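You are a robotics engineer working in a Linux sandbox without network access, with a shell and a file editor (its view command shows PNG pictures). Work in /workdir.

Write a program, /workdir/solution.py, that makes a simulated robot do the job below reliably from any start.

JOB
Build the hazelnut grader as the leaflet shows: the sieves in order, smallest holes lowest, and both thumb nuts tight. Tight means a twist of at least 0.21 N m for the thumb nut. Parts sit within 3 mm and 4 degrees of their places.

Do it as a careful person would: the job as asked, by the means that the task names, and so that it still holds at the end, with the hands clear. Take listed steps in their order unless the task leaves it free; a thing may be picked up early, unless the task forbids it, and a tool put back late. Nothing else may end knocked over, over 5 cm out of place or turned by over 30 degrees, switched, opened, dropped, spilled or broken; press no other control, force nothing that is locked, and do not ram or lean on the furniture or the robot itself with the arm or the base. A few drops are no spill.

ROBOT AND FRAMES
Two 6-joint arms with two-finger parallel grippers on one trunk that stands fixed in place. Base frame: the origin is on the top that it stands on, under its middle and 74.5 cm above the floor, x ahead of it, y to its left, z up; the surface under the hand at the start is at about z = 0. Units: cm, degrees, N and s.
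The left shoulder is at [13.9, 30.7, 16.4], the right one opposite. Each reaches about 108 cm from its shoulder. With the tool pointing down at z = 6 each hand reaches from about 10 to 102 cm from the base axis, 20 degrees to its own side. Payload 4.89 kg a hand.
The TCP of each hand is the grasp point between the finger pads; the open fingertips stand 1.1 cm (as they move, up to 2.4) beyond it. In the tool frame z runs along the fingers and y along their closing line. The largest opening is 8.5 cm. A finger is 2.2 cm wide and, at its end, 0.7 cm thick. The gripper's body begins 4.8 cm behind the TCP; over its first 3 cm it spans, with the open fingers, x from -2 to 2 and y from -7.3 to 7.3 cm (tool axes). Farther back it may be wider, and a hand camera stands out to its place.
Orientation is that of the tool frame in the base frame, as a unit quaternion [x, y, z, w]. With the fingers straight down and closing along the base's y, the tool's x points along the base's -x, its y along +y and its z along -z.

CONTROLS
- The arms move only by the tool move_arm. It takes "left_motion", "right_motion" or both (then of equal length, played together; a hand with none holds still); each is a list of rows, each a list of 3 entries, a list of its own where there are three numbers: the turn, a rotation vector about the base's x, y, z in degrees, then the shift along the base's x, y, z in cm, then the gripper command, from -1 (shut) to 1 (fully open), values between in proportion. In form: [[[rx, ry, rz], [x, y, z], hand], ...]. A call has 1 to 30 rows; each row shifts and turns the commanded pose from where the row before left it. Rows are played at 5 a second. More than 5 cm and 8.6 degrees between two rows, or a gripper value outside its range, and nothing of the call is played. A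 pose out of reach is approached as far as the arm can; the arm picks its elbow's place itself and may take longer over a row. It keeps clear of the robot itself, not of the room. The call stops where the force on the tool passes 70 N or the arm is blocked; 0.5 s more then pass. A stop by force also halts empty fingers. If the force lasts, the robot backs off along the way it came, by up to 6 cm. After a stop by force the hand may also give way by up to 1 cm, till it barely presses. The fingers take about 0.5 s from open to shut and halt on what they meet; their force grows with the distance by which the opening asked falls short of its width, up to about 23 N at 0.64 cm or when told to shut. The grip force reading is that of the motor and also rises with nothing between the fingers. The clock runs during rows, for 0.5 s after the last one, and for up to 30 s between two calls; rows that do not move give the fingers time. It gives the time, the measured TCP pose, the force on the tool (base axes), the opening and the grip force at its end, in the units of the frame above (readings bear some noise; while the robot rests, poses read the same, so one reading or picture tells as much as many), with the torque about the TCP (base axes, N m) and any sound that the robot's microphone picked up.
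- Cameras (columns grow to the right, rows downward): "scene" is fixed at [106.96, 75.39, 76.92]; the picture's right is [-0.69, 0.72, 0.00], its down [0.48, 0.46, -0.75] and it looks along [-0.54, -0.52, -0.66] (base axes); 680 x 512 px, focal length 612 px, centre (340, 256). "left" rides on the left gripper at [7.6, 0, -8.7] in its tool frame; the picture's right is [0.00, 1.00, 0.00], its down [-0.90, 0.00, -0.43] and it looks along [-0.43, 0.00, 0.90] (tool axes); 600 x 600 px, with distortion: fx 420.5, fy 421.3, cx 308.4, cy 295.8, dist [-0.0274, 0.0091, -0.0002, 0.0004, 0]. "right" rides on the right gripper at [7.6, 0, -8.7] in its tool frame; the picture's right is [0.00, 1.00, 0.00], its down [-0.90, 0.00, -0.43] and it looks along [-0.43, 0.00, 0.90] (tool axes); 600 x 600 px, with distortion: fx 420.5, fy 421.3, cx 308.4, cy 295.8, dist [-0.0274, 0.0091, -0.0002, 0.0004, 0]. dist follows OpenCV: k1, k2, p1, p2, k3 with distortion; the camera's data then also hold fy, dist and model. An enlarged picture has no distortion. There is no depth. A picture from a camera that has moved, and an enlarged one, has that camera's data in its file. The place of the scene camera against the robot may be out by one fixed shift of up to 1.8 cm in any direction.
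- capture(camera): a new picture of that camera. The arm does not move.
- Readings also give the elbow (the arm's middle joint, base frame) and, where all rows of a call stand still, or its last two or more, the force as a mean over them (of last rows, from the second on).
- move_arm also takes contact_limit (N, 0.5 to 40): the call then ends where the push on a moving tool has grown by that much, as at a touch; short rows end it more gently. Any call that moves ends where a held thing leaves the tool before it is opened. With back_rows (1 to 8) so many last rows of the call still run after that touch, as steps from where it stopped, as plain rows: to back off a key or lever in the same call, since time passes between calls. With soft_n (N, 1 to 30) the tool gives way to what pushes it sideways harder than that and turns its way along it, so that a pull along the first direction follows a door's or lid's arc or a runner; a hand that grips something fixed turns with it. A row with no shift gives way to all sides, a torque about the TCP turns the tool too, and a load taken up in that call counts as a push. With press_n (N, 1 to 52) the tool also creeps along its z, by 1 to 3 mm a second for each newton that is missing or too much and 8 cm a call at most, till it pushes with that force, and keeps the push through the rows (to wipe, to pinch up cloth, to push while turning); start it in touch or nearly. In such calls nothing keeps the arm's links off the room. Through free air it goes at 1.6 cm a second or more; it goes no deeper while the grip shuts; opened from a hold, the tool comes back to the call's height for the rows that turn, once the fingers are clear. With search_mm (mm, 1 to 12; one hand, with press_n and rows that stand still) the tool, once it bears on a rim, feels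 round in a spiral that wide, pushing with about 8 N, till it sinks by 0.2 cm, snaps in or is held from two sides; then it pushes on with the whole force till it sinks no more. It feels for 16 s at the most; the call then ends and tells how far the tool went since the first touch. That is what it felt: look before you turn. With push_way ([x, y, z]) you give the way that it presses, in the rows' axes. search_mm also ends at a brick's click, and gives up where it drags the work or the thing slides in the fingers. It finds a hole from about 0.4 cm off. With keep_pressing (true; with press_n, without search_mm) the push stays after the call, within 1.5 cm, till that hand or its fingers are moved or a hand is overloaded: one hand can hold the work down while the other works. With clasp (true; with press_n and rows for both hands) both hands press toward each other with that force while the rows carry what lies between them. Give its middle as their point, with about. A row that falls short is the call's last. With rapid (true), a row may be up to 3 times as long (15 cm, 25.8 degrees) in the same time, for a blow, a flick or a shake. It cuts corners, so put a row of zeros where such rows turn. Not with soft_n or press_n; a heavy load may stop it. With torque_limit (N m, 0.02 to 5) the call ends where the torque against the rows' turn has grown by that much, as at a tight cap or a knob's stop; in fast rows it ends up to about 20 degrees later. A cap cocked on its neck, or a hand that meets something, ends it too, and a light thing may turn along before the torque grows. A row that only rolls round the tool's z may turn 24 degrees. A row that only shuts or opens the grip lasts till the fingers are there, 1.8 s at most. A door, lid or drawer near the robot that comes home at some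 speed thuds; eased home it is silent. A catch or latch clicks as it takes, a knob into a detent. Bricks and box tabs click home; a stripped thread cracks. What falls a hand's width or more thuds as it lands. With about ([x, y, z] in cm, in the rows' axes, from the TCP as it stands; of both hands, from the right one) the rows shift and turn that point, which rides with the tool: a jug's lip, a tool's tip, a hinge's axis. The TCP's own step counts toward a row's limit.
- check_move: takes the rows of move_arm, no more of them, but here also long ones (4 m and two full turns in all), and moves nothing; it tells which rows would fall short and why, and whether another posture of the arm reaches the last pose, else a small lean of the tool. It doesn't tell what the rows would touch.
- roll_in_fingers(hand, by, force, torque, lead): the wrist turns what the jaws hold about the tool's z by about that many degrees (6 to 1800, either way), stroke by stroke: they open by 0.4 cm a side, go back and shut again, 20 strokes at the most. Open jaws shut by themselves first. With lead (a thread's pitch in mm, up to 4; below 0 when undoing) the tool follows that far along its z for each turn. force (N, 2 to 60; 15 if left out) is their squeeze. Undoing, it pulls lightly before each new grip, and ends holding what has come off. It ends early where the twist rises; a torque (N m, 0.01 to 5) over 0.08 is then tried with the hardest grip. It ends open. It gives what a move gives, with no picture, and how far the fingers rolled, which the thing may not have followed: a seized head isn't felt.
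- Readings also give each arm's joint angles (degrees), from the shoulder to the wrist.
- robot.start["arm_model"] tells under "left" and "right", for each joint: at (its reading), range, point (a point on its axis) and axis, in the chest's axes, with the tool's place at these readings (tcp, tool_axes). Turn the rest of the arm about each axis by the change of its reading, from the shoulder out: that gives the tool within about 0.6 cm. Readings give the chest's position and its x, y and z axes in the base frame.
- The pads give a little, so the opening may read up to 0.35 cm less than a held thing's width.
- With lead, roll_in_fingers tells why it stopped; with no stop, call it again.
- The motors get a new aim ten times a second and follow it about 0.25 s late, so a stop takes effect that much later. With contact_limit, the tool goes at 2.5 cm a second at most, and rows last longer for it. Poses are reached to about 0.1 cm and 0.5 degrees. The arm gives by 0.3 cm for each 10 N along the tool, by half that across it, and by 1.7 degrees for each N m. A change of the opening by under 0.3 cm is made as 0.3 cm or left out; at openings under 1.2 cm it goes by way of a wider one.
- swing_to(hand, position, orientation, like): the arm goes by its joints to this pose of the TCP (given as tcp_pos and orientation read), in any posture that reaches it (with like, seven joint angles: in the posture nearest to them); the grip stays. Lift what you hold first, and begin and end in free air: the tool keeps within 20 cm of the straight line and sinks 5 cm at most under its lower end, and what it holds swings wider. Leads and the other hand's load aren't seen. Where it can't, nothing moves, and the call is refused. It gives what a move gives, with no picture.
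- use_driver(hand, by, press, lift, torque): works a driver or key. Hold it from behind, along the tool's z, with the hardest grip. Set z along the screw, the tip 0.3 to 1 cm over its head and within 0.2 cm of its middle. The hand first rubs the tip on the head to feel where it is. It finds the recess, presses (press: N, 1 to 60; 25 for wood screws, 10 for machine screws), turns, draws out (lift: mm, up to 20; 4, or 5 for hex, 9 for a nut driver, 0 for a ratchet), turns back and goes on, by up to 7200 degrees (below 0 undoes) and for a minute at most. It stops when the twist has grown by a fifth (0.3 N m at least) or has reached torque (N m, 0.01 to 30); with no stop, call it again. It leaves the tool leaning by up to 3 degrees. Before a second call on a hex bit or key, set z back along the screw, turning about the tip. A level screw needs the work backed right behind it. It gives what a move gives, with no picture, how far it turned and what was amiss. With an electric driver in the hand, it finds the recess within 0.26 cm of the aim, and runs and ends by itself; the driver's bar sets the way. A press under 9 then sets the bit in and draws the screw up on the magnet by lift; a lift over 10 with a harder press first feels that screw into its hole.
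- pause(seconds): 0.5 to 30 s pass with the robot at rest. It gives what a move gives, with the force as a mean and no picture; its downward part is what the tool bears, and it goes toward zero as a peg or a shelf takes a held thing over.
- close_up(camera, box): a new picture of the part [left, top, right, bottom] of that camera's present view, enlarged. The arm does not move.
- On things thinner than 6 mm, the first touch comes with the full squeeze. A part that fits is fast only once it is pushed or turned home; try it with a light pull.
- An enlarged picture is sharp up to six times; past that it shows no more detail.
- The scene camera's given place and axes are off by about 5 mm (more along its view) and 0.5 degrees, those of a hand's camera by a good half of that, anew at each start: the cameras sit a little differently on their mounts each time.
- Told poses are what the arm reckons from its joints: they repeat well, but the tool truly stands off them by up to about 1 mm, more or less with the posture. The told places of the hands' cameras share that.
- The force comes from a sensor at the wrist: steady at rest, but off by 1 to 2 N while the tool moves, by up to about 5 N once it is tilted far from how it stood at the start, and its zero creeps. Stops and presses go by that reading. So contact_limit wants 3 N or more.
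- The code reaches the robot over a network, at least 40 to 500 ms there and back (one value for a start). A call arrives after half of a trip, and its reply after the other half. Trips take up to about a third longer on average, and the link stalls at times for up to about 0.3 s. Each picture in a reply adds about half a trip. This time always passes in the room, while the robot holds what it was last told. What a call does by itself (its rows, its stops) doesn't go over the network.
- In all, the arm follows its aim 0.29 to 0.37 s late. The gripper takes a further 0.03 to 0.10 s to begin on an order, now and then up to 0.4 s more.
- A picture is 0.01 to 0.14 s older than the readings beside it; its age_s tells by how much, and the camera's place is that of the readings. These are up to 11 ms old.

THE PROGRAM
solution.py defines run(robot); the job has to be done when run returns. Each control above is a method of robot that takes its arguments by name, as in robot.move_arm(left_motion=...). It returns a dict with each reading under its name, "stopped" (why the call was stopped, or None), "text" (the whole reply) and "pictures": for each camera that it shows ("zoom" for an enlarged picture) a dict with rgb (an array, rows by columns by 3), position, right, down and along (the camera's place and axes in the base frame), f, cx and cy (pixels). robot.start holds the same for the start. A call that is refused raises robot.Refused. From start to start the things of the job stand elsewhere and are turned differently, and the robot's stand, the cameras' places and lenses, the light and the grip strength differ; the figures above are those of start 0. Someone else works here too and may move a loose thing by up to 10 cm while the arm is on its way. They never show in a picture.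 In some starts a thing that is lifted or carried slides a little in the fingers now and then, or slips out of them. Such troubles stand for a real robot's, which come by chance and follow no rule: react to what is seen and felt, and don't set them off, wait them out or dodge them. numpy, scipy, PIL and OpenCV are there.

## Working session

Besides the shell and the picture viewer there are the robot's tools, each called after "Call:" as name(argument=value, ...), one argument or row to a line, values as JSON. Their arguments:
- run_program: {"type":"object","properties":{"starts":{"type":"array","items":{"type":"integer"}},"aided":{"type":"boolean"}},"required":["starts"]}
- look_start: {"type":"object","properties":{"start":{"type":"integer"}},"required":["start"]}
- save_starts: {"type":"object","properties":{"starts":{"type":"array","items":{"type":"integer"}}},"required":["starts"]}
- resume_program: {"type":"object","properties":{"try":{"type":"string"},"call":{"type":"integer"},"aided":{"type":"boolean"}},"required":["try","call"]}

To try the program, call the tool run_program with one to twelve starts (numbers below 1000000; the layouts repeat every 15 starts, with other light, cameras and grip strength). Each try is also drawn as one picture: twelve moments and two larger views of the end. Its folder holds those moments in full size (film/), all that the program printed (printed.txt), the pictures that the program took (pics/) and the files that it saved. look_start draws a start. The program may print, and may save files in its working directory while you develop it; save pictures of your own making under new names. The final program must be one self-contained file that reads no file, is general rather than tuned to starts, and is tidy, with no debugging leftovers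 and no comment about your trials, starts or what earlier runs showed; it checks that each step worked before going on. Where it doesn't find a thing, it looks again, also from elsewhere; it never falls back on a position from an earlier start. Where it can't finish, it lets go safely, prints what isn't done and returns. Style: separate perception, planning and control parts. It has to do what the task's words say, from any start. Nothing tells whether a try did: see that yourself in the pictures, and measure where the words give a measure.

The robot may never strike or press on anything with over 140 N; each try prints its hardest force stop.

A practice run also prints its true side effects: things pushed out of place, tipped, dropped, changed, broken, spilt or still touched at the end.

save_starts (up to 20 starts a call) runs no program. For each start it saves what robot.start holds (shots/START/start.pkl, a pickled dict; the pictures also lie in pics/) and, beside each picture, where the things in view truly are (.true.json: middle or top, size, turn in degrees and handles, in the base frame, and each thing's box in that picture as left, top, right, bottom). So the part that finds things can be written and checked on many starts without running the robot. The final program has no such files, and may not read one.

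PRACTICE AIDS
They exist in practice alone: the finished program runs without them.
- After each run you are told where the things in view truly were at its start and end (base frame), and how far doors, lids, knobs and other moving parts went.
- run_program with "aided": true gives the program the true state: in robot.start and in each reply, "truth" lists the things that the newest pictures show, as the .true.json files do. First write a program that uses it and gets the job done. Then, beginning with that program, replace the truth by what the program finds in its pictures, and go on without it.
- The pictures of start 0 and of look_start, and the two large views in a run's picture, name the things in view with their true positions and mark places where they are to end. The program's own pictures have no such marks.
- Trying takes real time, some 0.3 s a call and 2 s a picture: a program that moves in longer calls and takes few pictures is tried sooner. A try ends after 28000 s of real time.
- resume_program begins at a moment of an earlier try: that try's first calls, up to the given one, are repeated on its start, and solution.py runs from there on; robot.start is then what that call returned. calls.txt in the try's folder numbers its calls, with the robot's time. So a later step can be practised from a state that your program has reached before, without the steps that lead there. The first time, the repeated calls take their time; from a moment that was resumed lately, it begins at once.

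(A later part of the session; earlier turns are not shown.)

```bash
cd /workdir && cat src/b_perception.py
```

```text
# ======================================================================================
# Perception: cameras, outline fitting, finding the parts
# ======================================================================================

CLEARLY_SEEN = 0.55  # the support that proves a part where none was expected
SEEN = 0.35  # the support that confirms a part where it was expected


class Camera:
    """A hand camera at some pose, with the lens data of one of its pictures."""

    def __init__(self, picture, frame):
        self.frame = frame
        self.focal = np.array([picture["f"], picture.get("fy", picture["f"])], float)
        self.centre = np.array([picture["cx"], picture["cy"]], float) - 0.5
        self.distortion = np.array(picture.get("dist", np.zeros(5)), float)
        self.size = np.array(picture["rgb"].shape[1::-1])

    @property
    def place(self):
        return self.frame[:3, 3]

    def project(self, points):
        local = (np.asarray(points) - self.place) @ self.frame[:3, :3]
        flat = np.clip(local[..., :2] / np.maximum(local[..., 2:], 0.1), -1.5, 1.5)
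        if self.distortion.any():
            k1, k2, p1, p2, k3 = self.distortion
            u, v = flat[..., 0], flat[..., 1]
            r2 = u * u + v * v
            radial = 1 + r2 * (k1 + r2 * (k2 + r2 * k3))
            flat = np.stack([u * radial + 2 * p1 * u * v + p2 * (r2 + 2 * u * u),
                             v * radial + p1 * (r2 + 2 * v * v) + 2 * p2 * u * v], axis=-1)
        return flat * self.focal + self.centre

    def on_plane(self, pixels, height):
        """Where the rays of some pixels meet a level plane, not counting distortion."""
        flat = (np.atleast_2d(pixels) - self.centre) / self.focal
        rays = np.column_stack([flat, np.ones(len(flat))]) @ self.frame[:3, :3].T
        return self.place + rays * ((height - self.place[2]) / np.minimum(rays[:, 2], -0.2))[:, None]

    def scale(self, point):
        """Pixels per cm at a point."""
        return float(self.focal[0] / max((point - self.place) @ self.frame[:3, 2], 1.0))

    def box_around(self, points, margin):
        """A square part of the picture that holds the points, for an enlargement."""
        pixels = np.clip(self.project(points), 0, self.size)
        low, high = pixels.min(axis=0), pixels.max(axis=0)
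        half = np.max(high - low) / 2 + margin * self.scale(np.mean(points, axis=0))
        half = np.clip(half, self.size.min() / 10, self.size.min() / 2)
        middle = np.clip((low + high) / 2, half, self.size - half)
        return [int(round(value)) for value in (*(middle - half), *(middle + half))]


def told_frame(picture):
    axes = np.column_stack([picture["right"], picture["down"], picture["along"]])
    return pose(picture["position"], Rotation.from_matrix(axes).as_matrix())


def finger_solids(opening):
    """Convex pieces that cover the fingers and their links, as corner points in the tool frame."""
    tip, inner = fingertip(opening), opening / 2
    profiles = [(1.15, [(inner - 0.03, tip + 0.05), (inner + 0.8, tip + 0.05), (inner + 0.8, tip - 4), (inner - 0.03, tip - 4)]),
                (0.9, [(inner + 0.5, tip - 0.4), (inner + 1.4, tip - 0.4), (inner + 2.0, tip - 5), (inner + 0.5, tip - 5)]),
                (2.0, [(inner, tip - 4.2), (inner + 2.9, tip - 4.2), (7.3, -6.5), (0, -7.5), (0, -4.6)])]
    return [np.array([(x, side * y, z) for x in (-half, half) for y, z in corners])
            for side in (-1, 1) for half, corners in profiles]


class View(Camera):
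    """One picture from a hand camera, and which of its pixels nothing hides."""

    def __init__(self, picture, tool, mount, opening):
        super().__init__(picture, tool @ mount)
        self.tool, self.opening = tool, opening
        self.image = cv2.GaussianBlur(picture["rgb"].astype(np.float32), (0, 0), 0.8)
        self.grain = float(np.median(np.linalg.norm(self.image[2:] - self.image[:-2], axis=2)))
        self.free = np.zeros(self.image.shape[:2], np.uint8)
        self.free[3:-3, 3:-3] = 1
        for solid in finger_solids(opening):
            self.cover(transform(tool, solid))

    @property
    def faint(self):
        """The contrast under which an edge can't be told from grain."""
        return max(4.0, 2.0 * self.grain)

    def cover(self, points):
        hull = cv2.convexHull(np.round(self.project(points)).astype(np.int32))
        cv2.fillConvexPoly(self.free, hull, 0)

    def sees(self, pixels):
        return sample(self.free, pixels, cv2.INTER_NEAREST) > 0

    def plan(self, low, high, height, scale):
        """The picture redrawn on a level plane: its colours, free pixels and their places."""
        xs, ys = (np.arange(low[axis], high[axis], 1 / scale) for axis in (0, 1))
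        places = np.stack(np.broadcast_arrays(xs[None], ys[:, None], height), axis=-1)
        pixels = self.project(places)
        shrink = self.scale(places.mean(axis=(0, 1))) / scale
        image = cv2.GaussianBlur(self.image, (0, 0), shrink / 2.5) if shrink > 1.5 else self.image
        return sample(image, pixels), self.sees(pixels), places

    def whole_plan(self, height, scale):
        """The plan of all that is in view of the work area."""
        corners = self.on_plane(np.array([[0, 0], [1, 0], [1, 1], [0, 1]]) * self.size, height)[:, :2]
        low, high = np.clip([corners.min(axis=0), corners.max(axis=0)], *WORK_AREA)
        return self.plan(low, np.maximum(high, low + 2), height, scale)


def sample(image, pixels, how=cv2.INTER_LINEAR):
    pixels = np.asarray(pixels, np.float32)
    grid = pixels.reshape(-1, pixels.shape[-2], 2)
    return cv2.remap(image, grid, None, how).reshape(pixels.shape[:-1] + image.shape[2:])


def edge_field(image, free, faint):
    """Per pixel, the doubled angle across the edge there, as a vector that is near 1 if the edge is clear."""
    dx, dy = (cv2.Sobel(image, cv2.CV_32F, *order, scale=0.25) for order in ((1, 0), (0, 1)))
    xx, yy, xy = ((a * b).sum(axis=2) for a, b in ((dx, dx), (dy, dy), (dx, dy)))
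    power = xx + yy + 1e-6
    weight = 1 / (power + 3 * faint * np.sqrt(power) + faint ** 2)
    weight *= cv2.erode(free.astype(np.uint8), np.ones((3, 3), np.uint8))
    return np.stack([(xx - yy) * weight, 2 * xy * weight], axis=-1).astype(np.float32)


def doubled(normals):
    return np.stack([normals[..., 0] ** 2 - normals[..., 1] ** 2, 2 * normals[..., 0] * normals[..., 1]], axis=-1)


def outline_in_view(view, outline, frame):
    """An outline's points in the base frame, with their pixels and normals in the picture."""
    edges = np.concatenate(outline(transform(inverse(frame), view.place)))
    points = transform(frame, edges[:, 0])
    pixels = view.project(points)
    along = view.project(points + 0.01 * edges[:, 1] @ frame[:3, :3].T) - pixels
    along /= np.maximum(np.linalg.norm(along, axis=1, keepdims=True), 1e-9)
    return points, pixels, along[:, ::-1] * [1, -1]


def nearest_edges(view, pixels, normals, reach):
    """For each pixel, the best edge within reach along its normal: the offset, the contrast across
    the outline and the contrast along it."""
    steps = np.arange(-np.ceil(2 * reach) - 3, np.ceil(2 * reach) + 4) / 2
    across = pixels[:, None] + steps[None, :, None] * normals[:, None]
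    along = (normals[:, ::-1] * [1, -1])[:, None]
    colours = np.array([sample(view.image, across + shift * along) for shift in (-2, 0, 2)])
    contrast = np.linalg.norm((colours[:, :, 4:] - colours[:, :, :-4]).mean(axis=0), axis=2)
    lengthwise = np.linalg.norm(colours[2, :, 3:-3] - colours[0, :, 3:-3], axis=2) / 2
    before, here, after, steps = contrast[:, :-2], contrast[:, 1:-1], contrast[:, 2:], steps[3:-3]
    peak = (here >= before) & (here > after)
    merit = peak * here / (here + 3 * view.faint) * np.exp(-0.5 * (steps / (0.7 * reach)) ** 2)
    best = np.arange(len(pixels)), merit.argmax(axis=1)
    fraction = 0.25 * (after[best] - before[best]) / np.maximum(2 * here[best] - before[best] - after[best], 1e-6)
    return steps[best[1]] + np.clip(fraction, -0.5, 0.5), here[best] * peak[best], lengthwise[best]


@dataclass
class Fit:
    frame: np.ndarray
    support: float  # the share of the outline in view that lies on edges of the pictures
    in_view: float  # the share of the outline that is in view


def displaced(frame, motion, axes):
    """A frame moved by [shift, turn], given along some axes and about its own origin."""
    return pose(frame[:3, 3] + axes @ motion[:3], turn(axes @ motion[3:]) @ frame[:3, :3])


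def refine(views, outline, guess, spread, reach, axes=np.eye(3), expected=None):
    """Pulls an outline onto the edges within reach (cm) of it.

    spread tells how far the pose may be from the expected one (the guess, unless given), in
    shifts along and turns about the axes; a zero holds that motion.
    """
    frame, spread = guess, np.array(spread, float)
    expected = guess if expected is None else expected
    support = in_view = 0.0
    for share in (1.0, 0.6, 0.35, 0.2, 0.0, 0.0):
        rows, offsets, weights, aligned, tolerances, total = [], [], [], [], [], 0
        for view in views:
            points, pixels, normals = outline_in_view(view, outline, frame)
            total += len(points)
            seen = view.sees(pixels + 2 * normals) & view.sees(pixels - 2 * normals)
            if not seen.any():
                continue
            points, pixels, normals = points[seen], pixels[seen], normals[seen]
            scale = view.scale(points.mean(axis=0))
            tolerance = max(1.0, 0.014 * scale)
            window = max(1.8 * tolerance, share * reach * scale)
            offset, contrast, lengthwise = nearest_edges(view, pixels, normals, window)
            moves = [np.tile(axis, (len(points), 1)) for axis in axes.T]
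            moves += [np.radians(np.cross(axis, points - frame[:3, 3])) for axis in axes.T]
            rows.append(np.column_stack([np.sum((view.project(points + 0.01 * move) - pixels) * normals, axis=1)
                                         for move in moves]) * 100 * spread)
            offsets.append(offset)
            weights.append((contrast > view.faint) * contrast / (contrast + 3 * view.faint))
            aligned.append((contrast > view.faint) & (lengthwise < 0.35 * contrast))
            tolerances.append(np.tile([tolerance, window], (len(points), 1)))
        if not rows:
            return Fit(guess, 0.0, 0.0)
        rows, offsets, weights, aligned, tolerances = map(np.concatenate, (rows, offsets, weights, aligned, tolerances))
        so_far = np.concatenate([axes.T @ (frame[:3, 3] - expected[:3, 3]),
                                 axes.T @ turn_vector(frame[:3, :3] @ expected[:3, :3].T)])
        so_far = np.divide(so_far, spread, out=np.zeros(6), where=spread > 0)
        step = np.zeros(6)
        for blend in (1.0, 0.5, 0.25, 0.1, 0.0, 0.0):
            width = 0.5 * np.maximum(tolerances[:, 0], blend * tolerances[:, 1])
            robust = weights / (1 + ((offsets - rows @ step) / width) ** 2) / (4 * tolerances[:, 0]) ** 2
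            step = np.linalg.solve(rows.T @ (rows * robust[:, None]) + np.eye(6), rows.T @ (robust * offsets) - so_far)
        frame = displaced(frame, step * spread, axes)
        support = float(np.mean(aligned & (np.abs(offsets - rows @ step) < tolerances[:, 0])))
        in_view = len(offsets) / total
    return Fit(frame, support, in_view)


def scan(views, outline, frames, blur, count=4):
    """Those few of many poses at which an outline lies best along the pictures' edges."""
    frames, middle = np.array(frames), frames[len(frames) // 2]
    scores = np.zeros(len(frames))
    for view in views:
        edges = np.concatenate(outline(transform(inverse(middle), view.place)))
        edges = edges[::max(1, len(edges) // 120)]
        clear = cv2.GaussianBlur(edge_field(view.image, view.free, view.faint), (0, 0),
                                 max(0.7, blur * view.scale(middle[:3, 3])))
        for first in range(0, len(frames), 2000):
            batch = frames[first:first + 2000]
            points, tangents = (edges[:, part] @ batch[:, :3, :3].transpose(0, 2, 1) for part in (0, 1))
            points += batch[:, None, :3, 3]
            pixels = view.project(points)
            along = view.project(points + 0.01 * tangents) - pixels
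            along /= np.maximum(np.linalg.norm(along, axis=2, keepdims=True), 1e-9)
            scores[first:first + 2000] -= np.sum(sample(clear, pixels) * doubled(along), axis=(1, 2))
    marks = edges[::10, 0] @ frames[:, :3, :3].transpose(0, 2, 1) + frames[:, None, :3, 3]
    chosen = []
    for _ in range(count):
        best = int(scores.argmax())
        chosen.append(frames[best])
        scores[np.linalg.norm(marks - marks[best], axis=2).max(axis=1) < 4 * blur] = -np.inf
    return chosen


def pose_grid(frame, ranges, steps, axes=np.eye(3)):
    """Poses around a frame: each of the six motions runs over plus and minus its range."""
    motions = np.array(list(itertools.product(*(step * np.arange(-round(extent / step), round(extent / step) + 1)
                                                for extent, step in zip(ranges, steps)))))
    frames = np.tile(np.eye(4), (len(motions), 1, 1))
    frames[:, :3, :3] = turn(motions[:, 3:] @ axes.T) @ frame[:3, :3]
    frames[:, :3, 3] = frame[:3, 3] + motions[:, :3] @ axes.T
    return frames


def locate(views, outline, guess, ranges, step, spread, axes=np.eye(3), lever=5.0, depth=0.0):
    """Finds an outline near a guess: a scan in steps (cm, at a lever for the turns), then fine fits.

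    The scan also goes a depth (cm) each way along the line of sight.
    """
    steps = [step] * 3 + [np.degrees(step / lever)] * 3
    sight = guess[:3, 3] - np.mean([view.place for view in views], axis=0)
    distance = np.linalg.norm(sight)
    layers = int(np.ceil(depth / (step * (0.6 * distance / lever if len(views) == 1 else 2.0))))
    frames = np.concatenate([pose_grid(shifted(guess, sight * along / distance), ranges, steps, axes)
                             for along in np.linspace(-depth, depth, 2 * layers + 1)])
    fits = [refine(views, outline, start, spread, step, axes, guess)
            for start in [guess] + scan(views, outline, frames, step / 2)]
    return max(fits, key=lambda fit: fit.support * min(1.0, fit.in_view / 0.3))


def template_response(clear, free, edges, scale):
    """How well level edges, centred on each pixel of a plan, lie along the edges seen there."""
    half = int(np.abs(edges[:, 0, :2]).max() * scale) + 3
    cells = np.round(edges[:, 0, 1::-1] * scale).astype(int) + half
    along = edges[:, 1, :2] / np.linalg.norm(edges[:, 1, :2], axis=1, keepdims=True)
    kernels = np.zeros((2 * half + 1, 2 * half + 1, 3), np.float32)
    np.add.at(kernels, tuple(cells.T), np.column_stack([-doubled(along), np.ones(len(edges))]) / len(edges))
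    layers = (clear[..., 0], clear[..., 1], free.astype(np.float32))
    first, second, in_view = (cv2.filter2D(layer, -1, kernels[..., index], borderType=cv2.BORDER_CONSTANT)
                              for index, layer in enumerate(layers))
    return (first + second) / np.maximum(in_view, 0.8)


def peaks(response, apart, least, count):
    """The (row, column) of a response's highest peaks, some pixels apart."""
    response, found = response.copy(), []
    while len(found) < count and response.max() > least:
        found.append(np.unravel_index(response.argmax(), response.shape))
        cv2.circle(response, (int(found[-1][1]), int(found[-1][0])), int(apart), -1.0, -1)
    return found


def spot(view, kind, count=12):
    """Upright poses at which the level edges of a kind of part show anywhere in a view."""
    edges = np.concatenate(kind.outline(1000 * Z))
    level = edges[0, 0, 2]
    edges = edges[(np.abs(edges[:, 0, 2] - level) < 0.1) & (edges[:, 1, 2] == 0)]
    height = kind.rest + kind.height + level
    scale, yaws = (18.0, [0.0]) if kind.small else (5.0, np.arange(0, kind.period + 0.1, 2.0))
    image, free, places = view.whole_plan(height, scale)
    clear = cv2.GaussianBlur(edge_field(image, free, view.faint), (0, 0), 0.7)
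    responses = np.array([template_response(clear, free, edges @ turn(yaw * Z).T, scale) for yaw in yaws])
    return [upright(places[cell] - level * Z, yaws[responses[:, cell[0], cell[1]].argmax()])
            for cell in peaks(responses.max(axis=0), kind.radius * scale, 0.08, count)]


def patches(view, count=6):
    """The places of black or brassy patches, as big as a small part, on a lighter ground."""
    scale = 8.0
    image, free, places = view.whole_plan(MAT + 0.8, scale)
    blue = image[..., 2] * free
    ground = cv2.morphologyEx(blue, cv2.MORPH_CLOSE, cv2.getStructuringElement(cv2.MORPH_ELLIPSE, (33, 33)))
    share = cv2.GaussianBlur((free & (blue < 0.42 * ground - 5)).astype(np.float32), (0, 0), 0.5 * scale)
    return [places[cell] for cell in peaks(share, 2.2 * scale, 0.55, count)]


def fit_level(views, kind, guess, reach, depth=0.0, turns=4.0):
    """Fits a part that is not tilted against a guess, within a reach to the sides and a depth along
    the line of sight (cm) and some turns (degrees) of it."""
    step = max(0.05 if kind.small else 0.02 * kind.radius, reach / 14)
    turns *= bool(kind.period) and not kind.small
    spread = (1, 1, max(depth, 0.05), 0, 0, 2 * turns)
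    fit = locate(views, kind.outline, guess, (reach, reach, 0, 0, 0, turns), step, spread, lever=kind.radius, depth=depth)
    return fit_flutes(views, fit.frame, spread) if kind is NUT else fit


def fit_flutes(views, guess, spread):
    """Turns a nut's pose about its own axis till the flutes match."""
    fits = [refine(views, NUT.outline, guess @ upright(np.zeros(3), yaw), (*spread[:5], 10), 0.12, guess[:3, :3])
            for yaw in np.linspace(-NUT.period / 2, NUT.period / 2, 9)]
    return max(fits, key=lambda fit: fit.support)


def fit_askew(views, kind, guess):
    """Fits a part that lies near a guess and may be tilted against it."""
    turns = 3.0 * (kind is BAR)
    step, spread = (0.07 if kind.small else 0.16), (1, 1, 1, 10 * (kind is not BAR), 10, turns)
    lean = 0.0 if kind.small else 7.0
    fit = locate(views, kind.outline, guess, (0.5, 0.5, 0, lean * (kind is not BAR), lean, 0), step, spread,
                 guess[:3, :3], kind.radius, 0.8)
    fit = locate(views, kind.outline, fit.frame, (0.15, 0.15, 0, lean / 4, lean / 4, 0), step / 2, spread,
                 guess[:3, :3], kind.radius, 0.2)
    return fit_flutes(views, fit.frame, spread) if kind is NUT else fit


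def fit_in_place(views, kind, seat, entry):
    """Fits a part that is in its seat, or caught up to some height (entry) above it."""
    return max((fit_askew(views, kind, shifted(seat, rise * Z)) for rise in np.arange(0, entry, 1.0)),
               key=lambda fit: fit.support)


def fit_fallen(view, kind, middle):
    """Fits a buffer or a nut that lies on its side, or a nut that is upside down, near a point."""
    postures = [turn(yaw * Z) @ turn(90 * Y) for yaw in range(0, 360 if kind is NUT else 180, 15)]
    fits = []
    for axes in postures + [DOWN] * (kind is NUT):
        frames = pose_grid(pose(middle + 0.5 * axes[:, 2], axes), (0.9, 0.9, 0, 0, 0, 0), [0.15] * 6)
        fits.append(refine([view], kind.outline, scan([view], kind.outline, frames, 0.1, 1)[0], (1, 1, 1, 3, 3, 15), 0.25))
    fits = sorted(fits[:len(postures)], key=lambda fit: -fit.support)[:2] + fits[len(postures):]
    if kind is NUT:
        fits = [fit_flutes([view], fit.frame, (1, 1, 1, 3, 3)) for fit in fits]
    return max(fits, key=lambda fit: fit.support)


def likely_parts(view, kind):
    """Rough fits of the things in a wide view that may be parts of a kind."""
    reach = 0.4 if kind.small or kind.period else 2.6
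    fits = [fit_level([view], kind, guess, reach, 1.0) for guess in spot(view, kind, 10 if reach > 1 else 4)]
    return [fit for fit in fits if fit.support > SEEN and fit.in_view > 0.6]


def hole_pattern(view, frame):
    """The diameter of the holes in a sieve's floor and the yaw of their rows; None for a plain floor."""
    scale, centre = 40.0, frame[:3, 3] - SIEVE_FLOOR * Z
    image, free, places = view.plan(centre[:2] - 4.4, centre[:2] + 4.4, centre[2], scale)
    free &= np.linalg.norm(places - centre, axis=2) < 4.2
    clear = cv2.GaussianBlur(edge_field(image, free, view.faint), (0, 0), 0.7)
    radii, merits, layouts = np.arange(0.35, 0.9, 0.0125), [], []
    for radius in radii:
        response = template_response(clear, free, circle(radius, 0, 90), scale)
        cells = peaks(response, 1.8 * radius * scale, -1.0, 7)
        merits.append(np.mean([response[cell] for cell in cells]))
        layouts.append(np.array([places[cell][:2] @ [1, 1j] for cell in cells]))
    best = int(np.argmax(merits))
    if merits[best] < 0.3:
        return None
    near = slice(max(0, best - 2), best + 3)
    links = (layouts[best][:, None] - layouts[best][None]).ravel()
    links = links[np.abs(links) > 0]
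    links = links[np.abs(links) < 1.2 * np.abs(links).min()]
    return (float(2 * np.average(radii[near], weights=np.power(merits[near], 4))),
            float(np.degrees(np.angle(np.sum(links ** 6))) / 6))


def identify(view, kinds, guess):
    """The part, of one of some kinds, that a close view shows near a guess; None if there is none."""
    parts = []
    for kind in kinds:
        fits = [fit_level([view], kind, guess, 0.5 if kind.small or kind.period else 2.6, 1.5)]
        if kind in (BUFFER, NUT):
            fits += [fit_fallen(view, kind, place) for place in patches(view) if plan_distance(upright(place), guess) < 1.5]
        fit = max(fits, key=lambda each: each.support)
        part = Part(kind, fit.frame, fit.support)
        if fit.in_view < 0.6 or not BENCH - 0.8 < part.foot < RING_TOP + 0.5:
            continue
        if part.support > CLEARLY_SEEN and kind in (PAN, SIEVE):
            pattern = hole_pattern(view, part.frame)
            if (pattern is None) != (kind is PAN):
                continue
            if pattern:
                part.holes, part.frame = pattern[0], upright(part.frame[:3, 3], pattern[1])
        parts.append(part)
    return max((part for part in parts if part.support > CLEARLY_SEEN), key=lambda part: part.support, default=None)


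def rest_direction(views, washer):
    """A washer's pose with its x axis along the block that it lies on."""
    return locate(views, REST.outline, washer, (0, 0, 0, 0, 0, 90), 0.06, (0, 0, 0, 0, 0, 90), lever=1.8).frame


def fit_held(view, kind, held):
    """Where a part is in the fingers, given where it was (both in the tool frame).

    Between the pads it can only slide along them, pivot about the closing line and roll about its own axis.
    """
    was, axes = view.tool @ held, view.tool[:3, :3]
    step = 0.05 if kind.small else 0.1
    outline = narrowed(kind.outline, held[1, :3], view.opening / kind.grip_width) if kind.grip_to else kind.outline
    still = refine([view], outline, was, (0.1, 0.1, 0.1 * (not kind.small), 0, 0, 0), step, axes)
    moved = locate([view], outline, was, (0.7, 0, 0.8, 0, 14, 0), step, (0.5, 0.1, 0.5, 2, 10, 0.5), axes,
                   lever=kind.radius)
    if kind is NUT:
        still = fit_flutes([view], was, (0.1, 0.1, 0, 0, 0))
        moved = fit_flutes([view], moved.frame, (0.3, 0.1, 0.3, 2, 5))
    fit = moved if moved.support > still.support + 0.08 else still
    if kind is SIEVE and tilt_of(fit.frame) < 4.0:
        pattern = hole_pattern(view, fit.frame)
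        if pattern:
            fit.frame = fit.frame @ upright(np.zeros(3), wrapped(pattern[1] - yaw_of(fit.frame), 60.0))
    return replace(fit, frame=inverse(view.tool) @ fit.frame)


def camera_correction(sightings, height):
    """How a camera truly sits against its told place, and the worst miss that this leaves, in spreads.

    Each sighting holds the told pose of the camera and, in its frame, one fixed point at a known height.
    """
    def misses(values):
        correction = pose(values[:3], turn(values[3:6]))
        out = []
        for camera, seen in sightings:
            miss = transform(inverse(camera @ correction), values[6:]) - seen
            distance = np.linalg.norm(seen)
            along = miss @ seen / distance
            out += [*((miss - along * seen / distance) / (0.01 + 0.0007 * distance)), along / (0.004 * distance)]
        return np.array([*out, *(values[:6] / 0.4), (values[8] - height) / 0.03])

    solved = least_squares(misses, [0, 0, 0, 0, 0, 0, *transform(*sightings[0])])
    return pose(solved.x[:3], turn(solved.x[3:6])), float(np.abs(solved.fun[:4 * len(sightings)]).max())
```

```bash
cd /workdir && cat src/c_planning.py
```

```text
# ======================================================================================
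# Planning: the order of the build, grips, viewpoints and paths
# ======================================================================================

SHOULDERS = {"left": np.array([6.0, 42.0]), "right": np.array([6.0, -42.0])}  # the arms' first axes
TRANSIT_HEIGHT = 33.0  # at this height of the TCP every load clears the posts
SURVEY_HEIGHT = 38.0
WELL_INSIDE = 50.0  # an x that is far from the bench's front edge
PARKING = {"left": (42.0, 56.0, SURVEY_HEIGHT), "right": (42.0, -30.0, SURVEY_HEIGHT)}
STATIONS = [(44, 46), (44, -16), (44, 15), (50, 66), (50, -38), (54, 30), (54, 0), (37, 32), (37, -2)]
YAW_LIMIT = 100.0
LEAN_ONTO_CAMERA, LEAN_OFF_CAMERA = -35.0, 50.0  # how far the hand can lean with its fingertips on the bench
PERCH = 0.57  # how far inside a mat's corner a washer lies safely with both its sides free
STEREO_STEP = 4.5  # how far the hand steps to either side for two views of a small thing


@dataclass(frozen=True)
class Step:
    """One part of the leaflet, with the height of its top once it is in place."""
    kind: Kind
    top: float
    post: int = 0  # the end of the stand's x axis that it goes on; 0 for the middle

    @property
    def entry(self):
        """How far above its place the part first meets what takes it."""
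        return self.kind.spigot or POST_TIP - self.top + self.kind.height

    def seat(self, stand):
        return upright(transform(stand, (self.post * POST_OFFSET, 0, self.top)), yaw_of(stand))

    def span(self, stand):
        """Points that span the part on its way from the entry to its place."""
        return np.vstack([transform(shifted(self.seat(stand), rise * Z), self.kind.hull()) for rise in (0, self.entry)])

    def aims(self, seat):
        """Where to try a part's way in. The play on a post is as small as the arm's error, so it may take several."""
        ring = [0.07 * heading(bearing) for bearing in (0, 180, 60, 240, 120, 300)]
        return [shifted(seat, shift) for shift in [np.zeros(3)] * 2 + ring] if self.post else [seat]

    def has_entered(self, frame):
        """Whether a part is far enough in to be let go; what is on a post can only slide down it."""
        if self.post:
            return frame[2, 3] - self.top < self.entry - 0.55 and tilt_of(frame) < 10.0
        return frame[2, 3] - self.top < 0.3 and tilt_of(frame) < 3.5

    def is_seated(self, frame, stand):
        return (plan_distance(frame, self.seat(stand)) < 0.45 and abs(frame[2, 3] - self.top) < 0.35
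                and tilt_of(frame) < (8.0 if self.kind.small else 2.5))

    def is_placed(self, frame, stand):
        """Whether a part that was let go is where it should be; a nut waits at the start of its thread."""
        if self.kind is NUT:
            return self.has_entered(frame) and plan_distance(frame, self.seat(stand)) < 0.45
        return self.is_seated(frame, stand)


def leaflet_steps():
    steps, top = [], RING_TOP
    for kind in [PAN] + [SIEVE] * SIEVE_COUNT + [LID]:
        top += kind.height - kind.spigot
        steps.append(Step(kind, top))
    top = POST_SHOULDER + BAR.height
    steps.append(Step(BAR, top))
    for kind in (BUFFER, WASHER, NUT):
        top += kind.height
        steps += [Step(kind, top, -1), Step(kind, top, 1)]
    return steps


def tool_yaw(tool):
    return yaw_of(tool @ pose(np.zeros(3), DOWN))


def open_width(kind):
    """The opening with which the fingers come down around a part."""
    return kind.grip_width + 1.8


def standoff(kind):
    """How far above its grip the hand looks at a part."""
    return 5.0 if kind.small else 9.0


def columns(stand, stack_top, parts):
    """What stands on the bench, as upright cylinders: rows of x, y, radius and top."""
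    rows = [(*transform(stand, offset * X)[:2], radius, top) for offset, radius, top in
            [(-POST_OFFSET, POST_RADIUS, POST_TIP), (POST_OFFSET, POST_RADIUS, POST_TIP), (0, 5.0, stack_top)]]
    for part in parts:
        length, radius = {BAR: (8.1, 1.4), REST: (1.4, 0.5)}.get(part.kind, (0.0, part.kind.radius))
        top = part.span[:, 2].max()
        rows += [(*transform(part.frame, (offset, 0, -0.5))[:2], radius, top)
                 for offset in np.linspace(-length, length, 10 if length else 1)]
    return np.array(rows)


def hand_spheres(side, tool, opening):
    """Spheres that cover the fingers, the hand, its camera and the wrist: rows of x, y, z and radius."""
    tip, inner = fingertip(opening), opening / 2
    finger = [(0.6, inner + 0.45, tip - 0.5, 0.55), (-0.6, inner + 0.45, tip - 0.5, 0.55),
              (0, inner + 0.6, tip - 1.6, 1.2), (0, inner + 1.0, tip - 4.0, 1.8), (0, 3.2 + inner / 2, -5.5, 2.6)]
    spheres = np.array([(x, sign * y, z, radius) for x, y, z, radius in finger for sign in (-1, 1)]
                       + [(0, 0, -9, 4.8), (0, 0, -14, 4.8), (0, 0, -19, 4.8), (8.3, 0, -10.3, 3.4), (-4, 0, -9, 3.6)])
    spheres[:, :3] = transform(tool, spheres[:, :3])
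    wrist = transform(tool, -24.2 * Z)
    reach = wrist[:2] - SHOULDERS[side]
    outward = np.sign(SHOULDERS[side][1])
    bearing = np.degrees(np.arctan2(reach[1], reach[0]) + outward * np.arcsin(min(1.0, 13.3 / np.linalg.norm(reach))))
    links = [(*(wrist - back * heading(bearing) + aside * heading(bearing + 90 * outward)), 5.5)
             for back, aside in ((0, 0), (5, 0), (10, 0), (10, 6), (10, 12.7))]
    return np.vstack([spheres, links])


def clearance(side, tool, opening, obstacles):
    """How far the hand stays from the obstacles and from the leaflet, which leans back behind the work."""
    spheres = hand_spheres(side, tool, opening)
    beside = np.linalg.norm(spheres[:, None, :2] - obstacles[:, :2], axis=2) - obstacles[:, 2]
    above = spheres[:, None, 2] - obstacles[:, 3]
    gaps = np.hypot(np.maximum(beside, 0), np.maximum(above, 0)).min(axis=1)
    before_leaflet = np.maximum(0.94 * (spheres[:, 0] - 29.0) + 0.35 * spheres[:, 2], spheres[:, 1] - 10.0)
    return float(np.min(np.minimum(gaps, before_leaflet) - spheres[:, 3]))


def grip_choices(part):
    """Tool poses, in a part's frame, that hold it: pan and sieves by the wall, the others by the middle."""
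    kind = part.kind
    lift = (fingertip(kind.grip_width) - kind.grip_depth) * Z
    if kind in (PAN, SIEVE):
        return [tool_down(4.8 * heading(bearing) + lift, bearing + quarter)
                for bearing in range(0, 360, 10) for quarter in (-90, 90)]
    if part.lies_flat:  # on a corner, which the pads must stay outside of
        return [tool_down(lift + 0.93 * X, yaw) for yaw in (0, 180)]
    return [tool_down(lift, yaw) for yaw in range(0, 360, 180 if kind is BAR or part.on_rest else 15)]


def seat_yaws(part, seat):
    """The yaws that a part may have in its place; sieves keep their labels in one line."""
    if part.kind is SIEVE:
        return [yaw_of(part.frame) + wrapped(yaw_of(seat) - yaw_of(part.frame), 60.0)]
    return yaw_of(seat) + np.arange(0, 360, 180 if part.kind is BAR else 15)


def merit(side, tool, kind, obstacles):
    """Room around the hand counts first, a straight wrist second."""
    yaw = abs(tool_yaw(tool))
    if yaw > YAW_LIMIT:
        return -np.inf
    return min(clearance(side, tool, open_width(kind), obstacles), 1.5) - 0.002 * yaw


def plan_grip(side, part, seat, obstacles):
    """The grip on a part and its yaw in its place that leave most room at both ends; None without room."""
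    options = []
    for grip in grip_choices(part):
        taking = merit(side, part.frame @ grip, part.kind, obstacles)
        if taking > -0.3:
            placing, yaw = max((merit(side, upright(seat[:3, 3], yaw) @ grip, part.kind, obstacles[:2]), yaw)
                               for yaw in seat_yaws(part, seat))
            options.append((min(taking, placing) + 0.3 * max(taking, placing), placing, yaw, grip))
    _, placing, yaw, grip = max(options, key=lambda option: option[0], default=(0, -np.inf, 0, None))
    return (grip, yaw) if placing > -0.3 else None


def leaning(part, point, yaw, lean):
    """The tool pose whose pads hold a point, with the hand leaning about the closing line."""
    axes = turn(yaw * Z) @ turn(lean * Y) @ DOWN
    return pose(point - axes @ [-0.5 * np.sign(lean), 0, fingertip(part.kind.grip_width) - 0.5], axes)


def plan_tipping(side, part, spots, obstacles):
    """Where to grip a fallen part and where to let it go, a quarter turn nearer to upright; None without room."""
    def room(tool):
        return merit(side, tool, part.kind, obstacles)

    axis = part.frame[:3, 2]
    if axis[2] < -0.7:
        options = [(leaning(part, part.middle + 0.4 * Z, yaw, LEAN_ONTO_CAMERA), LEAN_OFF_CAMERA) for yaw in range(-90, 91, 30)]
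    else:
        bearing = np.degrees(np.arctan2(axis[1], axis[0]))
        options = [(leaning(part, part.middle, bearing + 180, 0.0), LEAN_OFF_CAMERA),
                   (leaning(part, part.middle, bearing, 0.0), LEAN_ONTO_CAMERA if part.kind is NUT else LEAN_OFF_CAMERA)]
    taking, lean = max(options, key=lambda option: room(option[0]))
    places = [leaning(part, spot + 0.6 * Z, yaw, lean) for spot in spots for yaw in (-90, 0, 90)]
    placing = max(places, key=lambda tool: room(tool) - 0.02 * plan_distance(tool, taking), default=None)
    return (taking, placing) if places and min(room(taking), room(placing)) > -0.3 else None


def plan_corner(side, mat, obstacles):
    """That front corner of a mat which has most room around it."""
    corners = [mat @ upright(MAT_SIDE / np.sqrt(2) * heading(bearing), bearing) for bearing in range(45, 360, 90)]
    return max((corner for corner in corners if corner[0, 0] > 0),
               key=lambda corner: clearance(side, corner @ tool_down(2.0 * Z - 2.0 * X), 0.0, obstacles))


def plan_stroke(side, washer, corner, obstacles):
    """The tool poses between which to drag a washer nearer to its perch on a corner; None without room."""
    start = washer.frame[:3, 3] + fingertip(0.0) * Z
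    way = (transform(corner, -PERCH * X) - start)[:2]
    length = np.linalg.norm(way) if np.linalg.norm(way) < 2.2 else min(np.linalg.norm(way) - 1.2, 5.0)
    for aside, yaw in itertools.product(sorted(range(-160, 181, 20), key=abs), (0, -45, 45, -90, 90)):
        end = start + length * heading(np.degrees(np.arctan2(way[1], way[0])) + aside)
        outward, across, _ = transform(inverse(corner), end)
        rooms = [clearance(side, tool_down(place, yaw), 0.0, obstacles) for place in np.linspace(start, end, 9)]
        if outward + abs(across) < 0.05 - PERCH and min(rooms) >= max(min(rooms[0] - 0.05, 0.3), -0.4):
            return tool_down(start, yaw), tool_down(end, yaw)
    return None


def raised_clear(side, tools, opening, obstacles):
    """Some tool poses, raised together until the hand has room at each."""
    while min(clearance(side, tool, opening, obstacles) for tool in tools) < 1.0 and tools[0][2, 3] < TRANSIT_HEIGHT:
        tools = [shifted(tool, Z) for tool in tools]
    return tools


def stereo_poses(tool):
    return [shifted(tool, aside * tool[:3, 1]) for aside in (-STEREO_STEP, STEREO_STEP)]


def calibration_poses(place):
    """Views of one thing from two heights and with the hand rolled both ways."""
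    return [tool_down((place[0] + ahead, place[1], height), yaw) for ahead, height, yaw in
            ((8, TRANSIT_HEIGHT, 90), (0, 12, 90), (0, 12, 0), (0, 12, -90), (8, TRANSIT_HEIGHT, -90))]


def route(start, end, height=TRANSIT_HEIGHT):
    """Waypoints that go straight up, across above the posts and straight down."""
    if plan_distance(start, end) < 1.0 and abs(tool_yaw(start) - tool_yaw(end)) < 5:
        return [end]
    return [at_height(start, max(height, start[2, 3])), at_height(end, max(height, end[2, 3])), end]


def climb(side, tool, opening, obstacles):
    """The end of the way up to the transit height; if there is room, it leads away from the bench's front edge."""
    top = at_height(tool, max(TRANSIT_HEIGHT, tool[2, 3]))
    inward = shifted(top, min(0.0, WELL_INSIDE - tool[0, 3]) * X)
    room = min(clearance(side, pose(place, tool[:3, :3]), opening, obstacles)
               for place in np.linspace(tool[:3, 3], inward[:3, 3], 15))
    return inward if room > 1.0 else top


def motion_rows(start, end, pace):
    """Turns and shifts of equal size between two poses. The yaw never goes round by the back."""
    yaws = tool_yaw(start), tool_yaw(end)
    leans = [turn(-yaw * Z) @ frame[:3, :3] for yaw, frame in zip(yaws, (start, end))]
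    spin, lean, shift = yaws[1] - yaws[0], turn_vector(leans[1] @ leans[0].T), end[:3, 3] - start[:3, 3]
    if np.hypot(spin, np.linalg.norm(lean)) < 0.4:  # finer than the arm follows
        spin, lean = 0.0, np.zeros(3)
    count = int(np.ceil(max(np.linalg.norm(shift) / pace, (abs(spin) + np.linalg.norm(lean)) / 8.0)))
    axes = [turn((yaws[0] + share * spin) * Z) @ turn(share * lean) @ leans[0] for share in np.linspace(0, 1, count + 1)]
    return [(turn_vector(after @ before.T), shift / count) for before, after in zip(axes, axes[1:])]
```

```bash
cd /workdir && sed -n 1,330p src/d_control.py
```

```text
# ======================================================================================
# Control: the arms, and the build with its checks
# ======================================================================================

STILL = (np.zeros(3), np.zeros(3))
TOUCH = 4.0  # the force that ends a careful move
DRAG_PRESS = 8.0
TIGHT = 0.3  # the twist (N m) that the nuts get, with a margin over the 0.21 that they need
ATTEMPTS = 8


class Setback(Exception):
    """A step went wrong in a way that another attempt may mend."""


class Arm:
    """One arm with its gripper and its camera."""

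    def __init__(self, robot, side):
        self.robot, self.side = robot, side
        self.offset = np.zeros(3)  # from the TCP's reading to where the camera's told place puts it
        self.note(robot.start)
        self.lens = robot.start["pictures"][side]
        self.told_mount = self.mount = inverse(self.tool) @ told_frame(self.lens)
        self.asked_opening = FULL_OPENING
        self.load = None  # the part that is held, with its frame in the tool's
        self.taken_at = None  # the tool's pose when it gripped the load

    def note(self, reply):
        self.reading = pose(reply[f"{self.side}_tcp_pos"], Rotation.from_quat(reply[f"{self.side}_orientation"]).as_matrix())
        self.tool = shifted(self.reading, self.offset)
        self.opening = reply[f"{self.side}_grip_width"]
        self.wrist = reply[f"{self.side}_joint angles"][-1]
        return reply

    def call(self, control, **arguments):
        try:
            return getattr(self.robot, control)(**arguments)
        except self.robot.Refused as refusal:
            raise Setback(f"{control} was refused: {refusal}") from refusal

    def play(self, rows, **options):
        """Plays rows of turn and shift; tells why the arm did not get to their end, if it did not."""
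        hand = float(np.clip(2 * self.asked_opening / FULL_OPENING - 1, -1, 1))
        for first in range(0, len(rows), 30):
            batch = rows[first:first + 30]
            goal = self.tool[:3, 3] + np.sum([shift for _, shift in batch], axis=0)
            motion = [[spin.tolist(), shift.tolist(), hand] for spin, shift in batch]
            reply = self.note(self.call("move_arm", **{f"{self.side}_motion": motion}, **options))
            self.check_load()
            if reply["stopped"] or np.linalg.norm(self.tool[:3, 3] - goal) > 2.0:
                return reply["stopped"] or "out of reach"
        return None

    def check_load(self):
        if self.load and not self.load.kind.is_held(self.opening):
            name, self.load = self.load.kind.name, None
            raise Setback(f"the {name} slipped out of the fingers")

    def move(self, *waypoints, pace=4.0):
        """Goes through some poses in free air and comes to rest at the last."""
        rows = []
        for start, end in zip((self.tool, *waypoints), waypoints):
            leg = motion_rows(start, end, pace)
            rows += leg + [STILL] * bool(leg)
        stopped = self.play(rows + [STILL] * 2)
        if stopped or np.linalg.norm(self.tool[:3, 3] - waypoints[-1][:3, 3]) > 0.6:
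            raise Setback(f"the {self.side} arm fell short: {stopped or 'out of reach'}")

    def travel(self, target):
        self.move(*route(self.tool, target), pace=3.0 if self.load else 4.5)

    def feel(self, target, pace=0.15, limit=TOUCH):
        """Goes slowly toward a pose; tells whether a touch ended the move."""
        return bool(self.play(motion_rows(self.tool, target, pace) + [STILL], contact_limit=limit))

    def rise(self, height=TRANSIT_HEIGHT):
        if self.tool[2, 3] < height - 0.5:
            self.move(at_height(self.tool, height), pace=3.0)

    def grip(self, opening):
        if opening != self.asked_opening:
            self.asked_opening = opening
            self.play([STILL] * 3)

    def release(self):
        kind, self.load = self.load.kind, None
        self.grip(open_width(kind))

    def put_down(self, tool):
        """Lowers the load till it touches, at a tool pose or a little above it, and lets go."""
        self.travel(shifted(tool, 3.0 * Z))
        self.feel(shifted(tool, -0.3 * Z), 0.3)
        self.release()

    def drag(self, start, end):
        """Draws what lies under the shut fingertips along, from one tool pose to another."""
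        self.grip(0.0)
        self.move(at_height(start, self.tool[2, 3]), shifted(start, 2.0 * Z))
        self.move(shifted(start, 0.4 * Z), pace=0.6)
        self.play([STILL] * 8, press_n=DRAG_PRESS)
        self.play(motion_rows(start, end, 0.3) + [STILL] * 3, press_n=DRAG_PRESS)
        self.play([(np.zeros(3), 0.3 * Z)] * 4)
        self.move(shifted(self.tool, 3.0 * Z))

    def screw(self, angle):
        """Rolls a nut down its thread and turns the open hand back; tells whether the nut came tight."""
        start, wrist = self.tool, self.wrist
        reply = self.note(self.call("roll_in_fingers", hand=self.side, by=angle, torque=TIGHT, lead=10 * THREAD_PITCH))
        self.asked_opening = self.opening
        print("   screw", reply["fingers rolled"], reply["stopped"], np.round(self.tool[:3, 3], 2))
        count = int(abs(wrist - self.wrist) / 8.0) + 1
        self.play([((wrist - self.wrist) / count * Z, np.zeros(3))] * count)
        self.move(at_height(start, self.tool[2, 3]))
        return "rose to the torque" in (reply["stopped"] or "")

    def holding_at(self, frame):
        """The tool pose that brings the load to a pose."""
        return frame @ inverse(self.load.frame)

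    def look(self, points=None, margin=0.0):
        """A picture of the whole view, or an enlarged one of some points and a margin (cm) around them."""
        if points is None:
            return self.view(self.call("capture", camera=self.side)["pictures"][self.side])
        return self.look_into(Camera(self.lens, self.tool @ self.mount).box_around(np.atleast_2d(points), margin))

    def look_into(self, box):
        return self.view(self.call("close_up", camera=self.side, box=box)["pictures"]["zoom"])

    def look_at(self, kind, frame, margin):
        return self.look(transform(frame, kind.hull()), margin)

    def look_past_load(self, points=None, margin=0.0):
        view = self.look(points, margin)
        if self.load:
            view.cover(transform(view.tool @ self.load.frame, 1.03 * self.load.kind.hull()))
        return view

    def view(self, picture):
        self.tool = told_frame(picture) @ inverse(self.told_mount)
        self.offset = self.tool[:3, 3] - self.reading[:3, 3]
        return View(picture, self.tool, self.mount, self.opening)


class Builder:
    """Keeps track of the kit and takes it through the leaflet's steps."""

    def __init__(self, robot):
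        self.arms = {side: Arm(robot, side) for side in SHOULDERS}
        self.stand = None
        self.loose = []
        self.rests = []  # the blocks that washers were taken from
        self.vacant = []  # places on the mats that sieves were taken from
        self.done, self.to_do = [], leaflet_steps()

    # ---------------------------------------------------------------- the state of the build

    @property
    def stack_top(self):
        return max((step.top for step in self.done if step.kind.spigot), default=0.0)

    @property
    def stand_kind(self):
        """The stand with the stack that hides some of it."""
        return replace(STAND, outline=lambda eye: stand_outline(eye, self.stack_top))

    def obstacles(self, but=None):
        others = [part for part in self.loose if part is not but]
        rests = [rest for rest in self.rests if not (but and but.on_rest and plan_distance(rest.frame, but.frame) < 1.5)]
        return columns(self.stand, self.stack_top, others + rests)

    def missing(self, kind):
        return sum(step.kind is kind for step in self.to_do) - sum(part.kind is kind for part in self.loose)

    def arm_for(self, place):
        """The arm on a place's side of the stand; the other one makes way."""
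        border = 0.0 if self.stand is None else self.stand[1, 3] - 4.0
        arm = self.arms["left" if place[1] > border else "right"]
        self.park_other(arm)
        return arm

    def park_other(self, arm):
        other = self.arms["right" if arm.side == "left" else "left"]
        parking = tool_down(PARKING[other.side])
        if plan_distance(other.tool, parking) > 16.0:
            other.travel(parking)

    # ---------------------------------------------------------------- looking

    def stations(self, near=None):
        """Takes a camera to one place above the bench after another, from the one nearest to a y."""
        for place in STATIONS if near is None else sorted(STATIONS[:3], key=lambda at: abs(at[1] - near)) + STATIONS[3:]:
            arm = self.arm_for(place)
            arm.rise()
            arm.grip(FULL_OPENING)
            arm.travel(tool_down((*place, SURVEY_HEIGHT)))
            yield arm

    def find_stand(self):
        for arm in self.stations(near=np.mean(STATIONS, axis=0)[1]):
            view = arm.look()
            for guess in ([] if self.stand is None else [self.stand]) + spot(view, self.stand_kind, 3):
                fit = fit_level([view], self.stand_kind, guess, 0.8, 0.8)
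                if fit.support > CLEARLY_SEEN and fit.in_view > 0.6:
                    was = yaw_of(fit.frame if self.stand is None else self.stand)
                    self.stand = upright(fit.frame[:3, 3] * [1, 1, 0], was + wrapped(yaw_of(fit.frame) - was, 180.0))
                    return
        raise Setback("the stand is nowhere to be seen")

    def has_enough(self, kind):
        """Whether the next part of a kind can be chosen; a sieve only can be when all are known."""
        return self.missing(kind) <= 0 if kind is SIEVE else any(part.kind is kind for part in self.loose)

    def survey(self, kind):
        """Finds anew the loose parts of a kind, and those that are looked for along with them."""
        kinds = next(group for group in GROUPS if kind in group)
        self.loose = [part for part in self.loose if part.kind not in kinds]
        boxes = ([[left, top, left + 240, top + 240] for top in (170, 0) for left in (0, 180, 360)]
                 if kind.small else [[0, 0, 600, 600]])
        for arm in self.stations():
            for box in boxes:
                self.examine(arm, arm.look_into(box), kinds)
                if all(self.missing(each) <= 0 for each in kinds):
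                    return
            if self.has_enough(kind):
                return
        raise Setback(f"a {kind.name} is nowhere to be seen")

    def examine(self, arm, view, kinds):
        """Takes a close look at each thing in a view that may be a part not yet known."""
        for x, y, radius, top in columns(self.stand, self.stack_top, []):
            view.cover(np.concatenate([circle(radius, height, 16) for height in (STAND_PLATE, max(top, RING_TOP))])[:, 0] + [x, y, 0])
        guesses = [(fit.support, kind, fit.frame) for kind in kinds if self.missing(kind) > 0
                   for fit in likely_parts(view, kind)]
        if NUT in kinds:  # these may have fallen over
            guesses += [(0.0, NUT, upright(place + 0.5 * Z)) for place in patches(view)]
        for _, kind, guess in sorted(guesses, key=lambda entry: -entry[0]):
            known = [(part.frame, min(part.kind.radius, kind.radius)) for part in self.loose] + [(self.stand, 4.0)]
            if all(self.missing(each) <= 0 for each in kinds):
                return
            if abs(guess[1, 3] - arm.tool[1, 3]) < 20 and all(plan_distance(guess, frame) > apart for frame, apart in known):
                part = identify(arm.look_at(kind, guess, 1.0 if kind.small else 2.0), kinds, guess)
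                if part:
                    self.loose.append(part)

    def calibration_sieve(self, arm):
        """The pose of a sieve over which an arm has room to roll its hand."""
        for looker in self.stations(near=SHOULDERS[arm.side][1]):
            roomy = [fit for fit in likely_parts(looker.look(), SIEVE) if fit.support > CLEARLY_SEEN
                     and min(clearance(arm.side, tool, FULL_OPENING, self.obstacles())
                             for tool in calibration_poses(fit.frame[:3, 3])) > 3.0]
            if roomy:
                return max(roomy, key=lambda fit: fit.support).frame
        raise Setback("no sieve lies free")

    def calibrate(self, arm):
        """Finds how a camera sits on its hand, from several views of one sieve."""
        arm.mount, sightings, told_places = arm.told_mount, [], []
        sieve = self.calibration_sieve(arm)
        self.park_other(arm)
        for tool in calibration_poses(sieve[:3, 3]):
            if max(tool[2, 3], arm.tool[2, 3]) > TRANSIT_HEIGHT - 1:
                arm.travel(tool)
            else:
                arm.move(tool)
            view = arm.look_at(SIEVE, sieve, 1.3)
            fit = fit_level([view], SIEVE, sieve, 1.3, 1.0)
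            if fit.support < CLEARLY_SEEN:
                raise Setback("a sieve is no longer where it was")
            sightings.append((view.frame, transform(inverse(view.frame), fit.frame[:3, 3])))
            told_places.append(transform(inverse(arm.reading), view.place))
        correction, worst = camera_correction(sightings, MAT + SIEVE.height)
        if worst > 4.0:
            raise Setback("the views of a sieve disagree")
        arm.told_mount = pose(np.mean(told_places, axis=0), arm.told_mount[:3, :3])
        arm.mount = arm.told_mount @ correction

    def stereo(self, arm, tool, point, margin):
        """Two enlarged views of a point, from either side of a tool pose."""
        views = []
        for each in raised_clear(arm.side, stereo_poses(tool), arm.opening, self.obstacles()):
            if views:
                arm.move(each)
            else:
                arm.travel(each)
            views.append(arm.look_past_load(point, margin))
        return views

    def find_post(self, arm, post, yaw):
        """The middle of a post's tip."""
        covered_to = max([POST_SHOULDER] + [step.top for step in self.done if step.kind is BAR or step.post == post])
        guess = upright(transform(self.stand, (post * POST_OFFSET, 0, POST_TIP)))
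        views = self.stereo(arm, tool_down(guess[:3, 3] + 6.5 * Z, yaw), guess[:3, 3] - 0.8 * Z, 2.0)
        fit = locate(views, lambda eye: post_outline(eye, covered_to), guess, (0.6, 0.6, 0.2, 0, 0, 0), 0.05,
                     (1, 1, 0.3, 0, 0, 0))
        if fit.support < SEEN:
            raise Setback("a post can't be made out")
        return fit.frame[:3, 3]

    def find_corner(self, washer):
        """An arm, and the pose of a free corner of the mat that a washer lies on."""
        for arm in self.stations(near=washer.frame[1, 3]):
            for fit in likely_parts(arm.look(), SQUARE_MAT):
                on_mat = np.abs(transform(inverse(fit.frame), washer.frame[:3, 3])).max() < MAT_SIDE / 2
                if on_mat and fit.support > CLEARLY_SEEN:
                    return arm, plan_corner(arm.side, at_height(fit.frame, MAT), self.obstacles(but=washer))
        raise Setback("a washer lies flat where it can't be picked up")

    def find_nest(self, arm, step, tool):
        """The place of the next part in the stack: on the stand's axis, as near as the rim below lets it."""
        arm.travel(pose(at_height(self.stand, TRANSIT_HEIGHT)[:3, 3] - 5.0 * tool[:3, 0], tool[:3, :3]))
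        view = arm.look_past_load()
        stand = fit_level([view], self.stand_kind, self.stand, 0.8, 0.2, 3.0)
        if stand.support < SEEN:
            raise Setback("the stand is no longer where it was")
        self.stand = at_height(stand.frame, BENCH)
        place = step.seat(self.stand)[:3, 3]
        if not self.done:
            return place
        rim = fit_level([view], self.done[-1].kind, self.done[-1].seat(self.stand), 0.4, 0.3)
        if rim.support < SEEN:
            raise Setback("the top of the stack can't be made out")
        stray = (rim.frame[:3, 3] - place) * [1, 1, 0]
        return place + stray * max(0.0, 1 - 0.06 / max(np.linalg.norm(stray), 1e-6))

    def find_seat(self, arm, step, yaw):
        """The pose that the load is to have, as its own arm's camera sees the stand."""
        tool = arm.holding_at(upright(step.seat(self.stand)[:3, 3], yaw))
```

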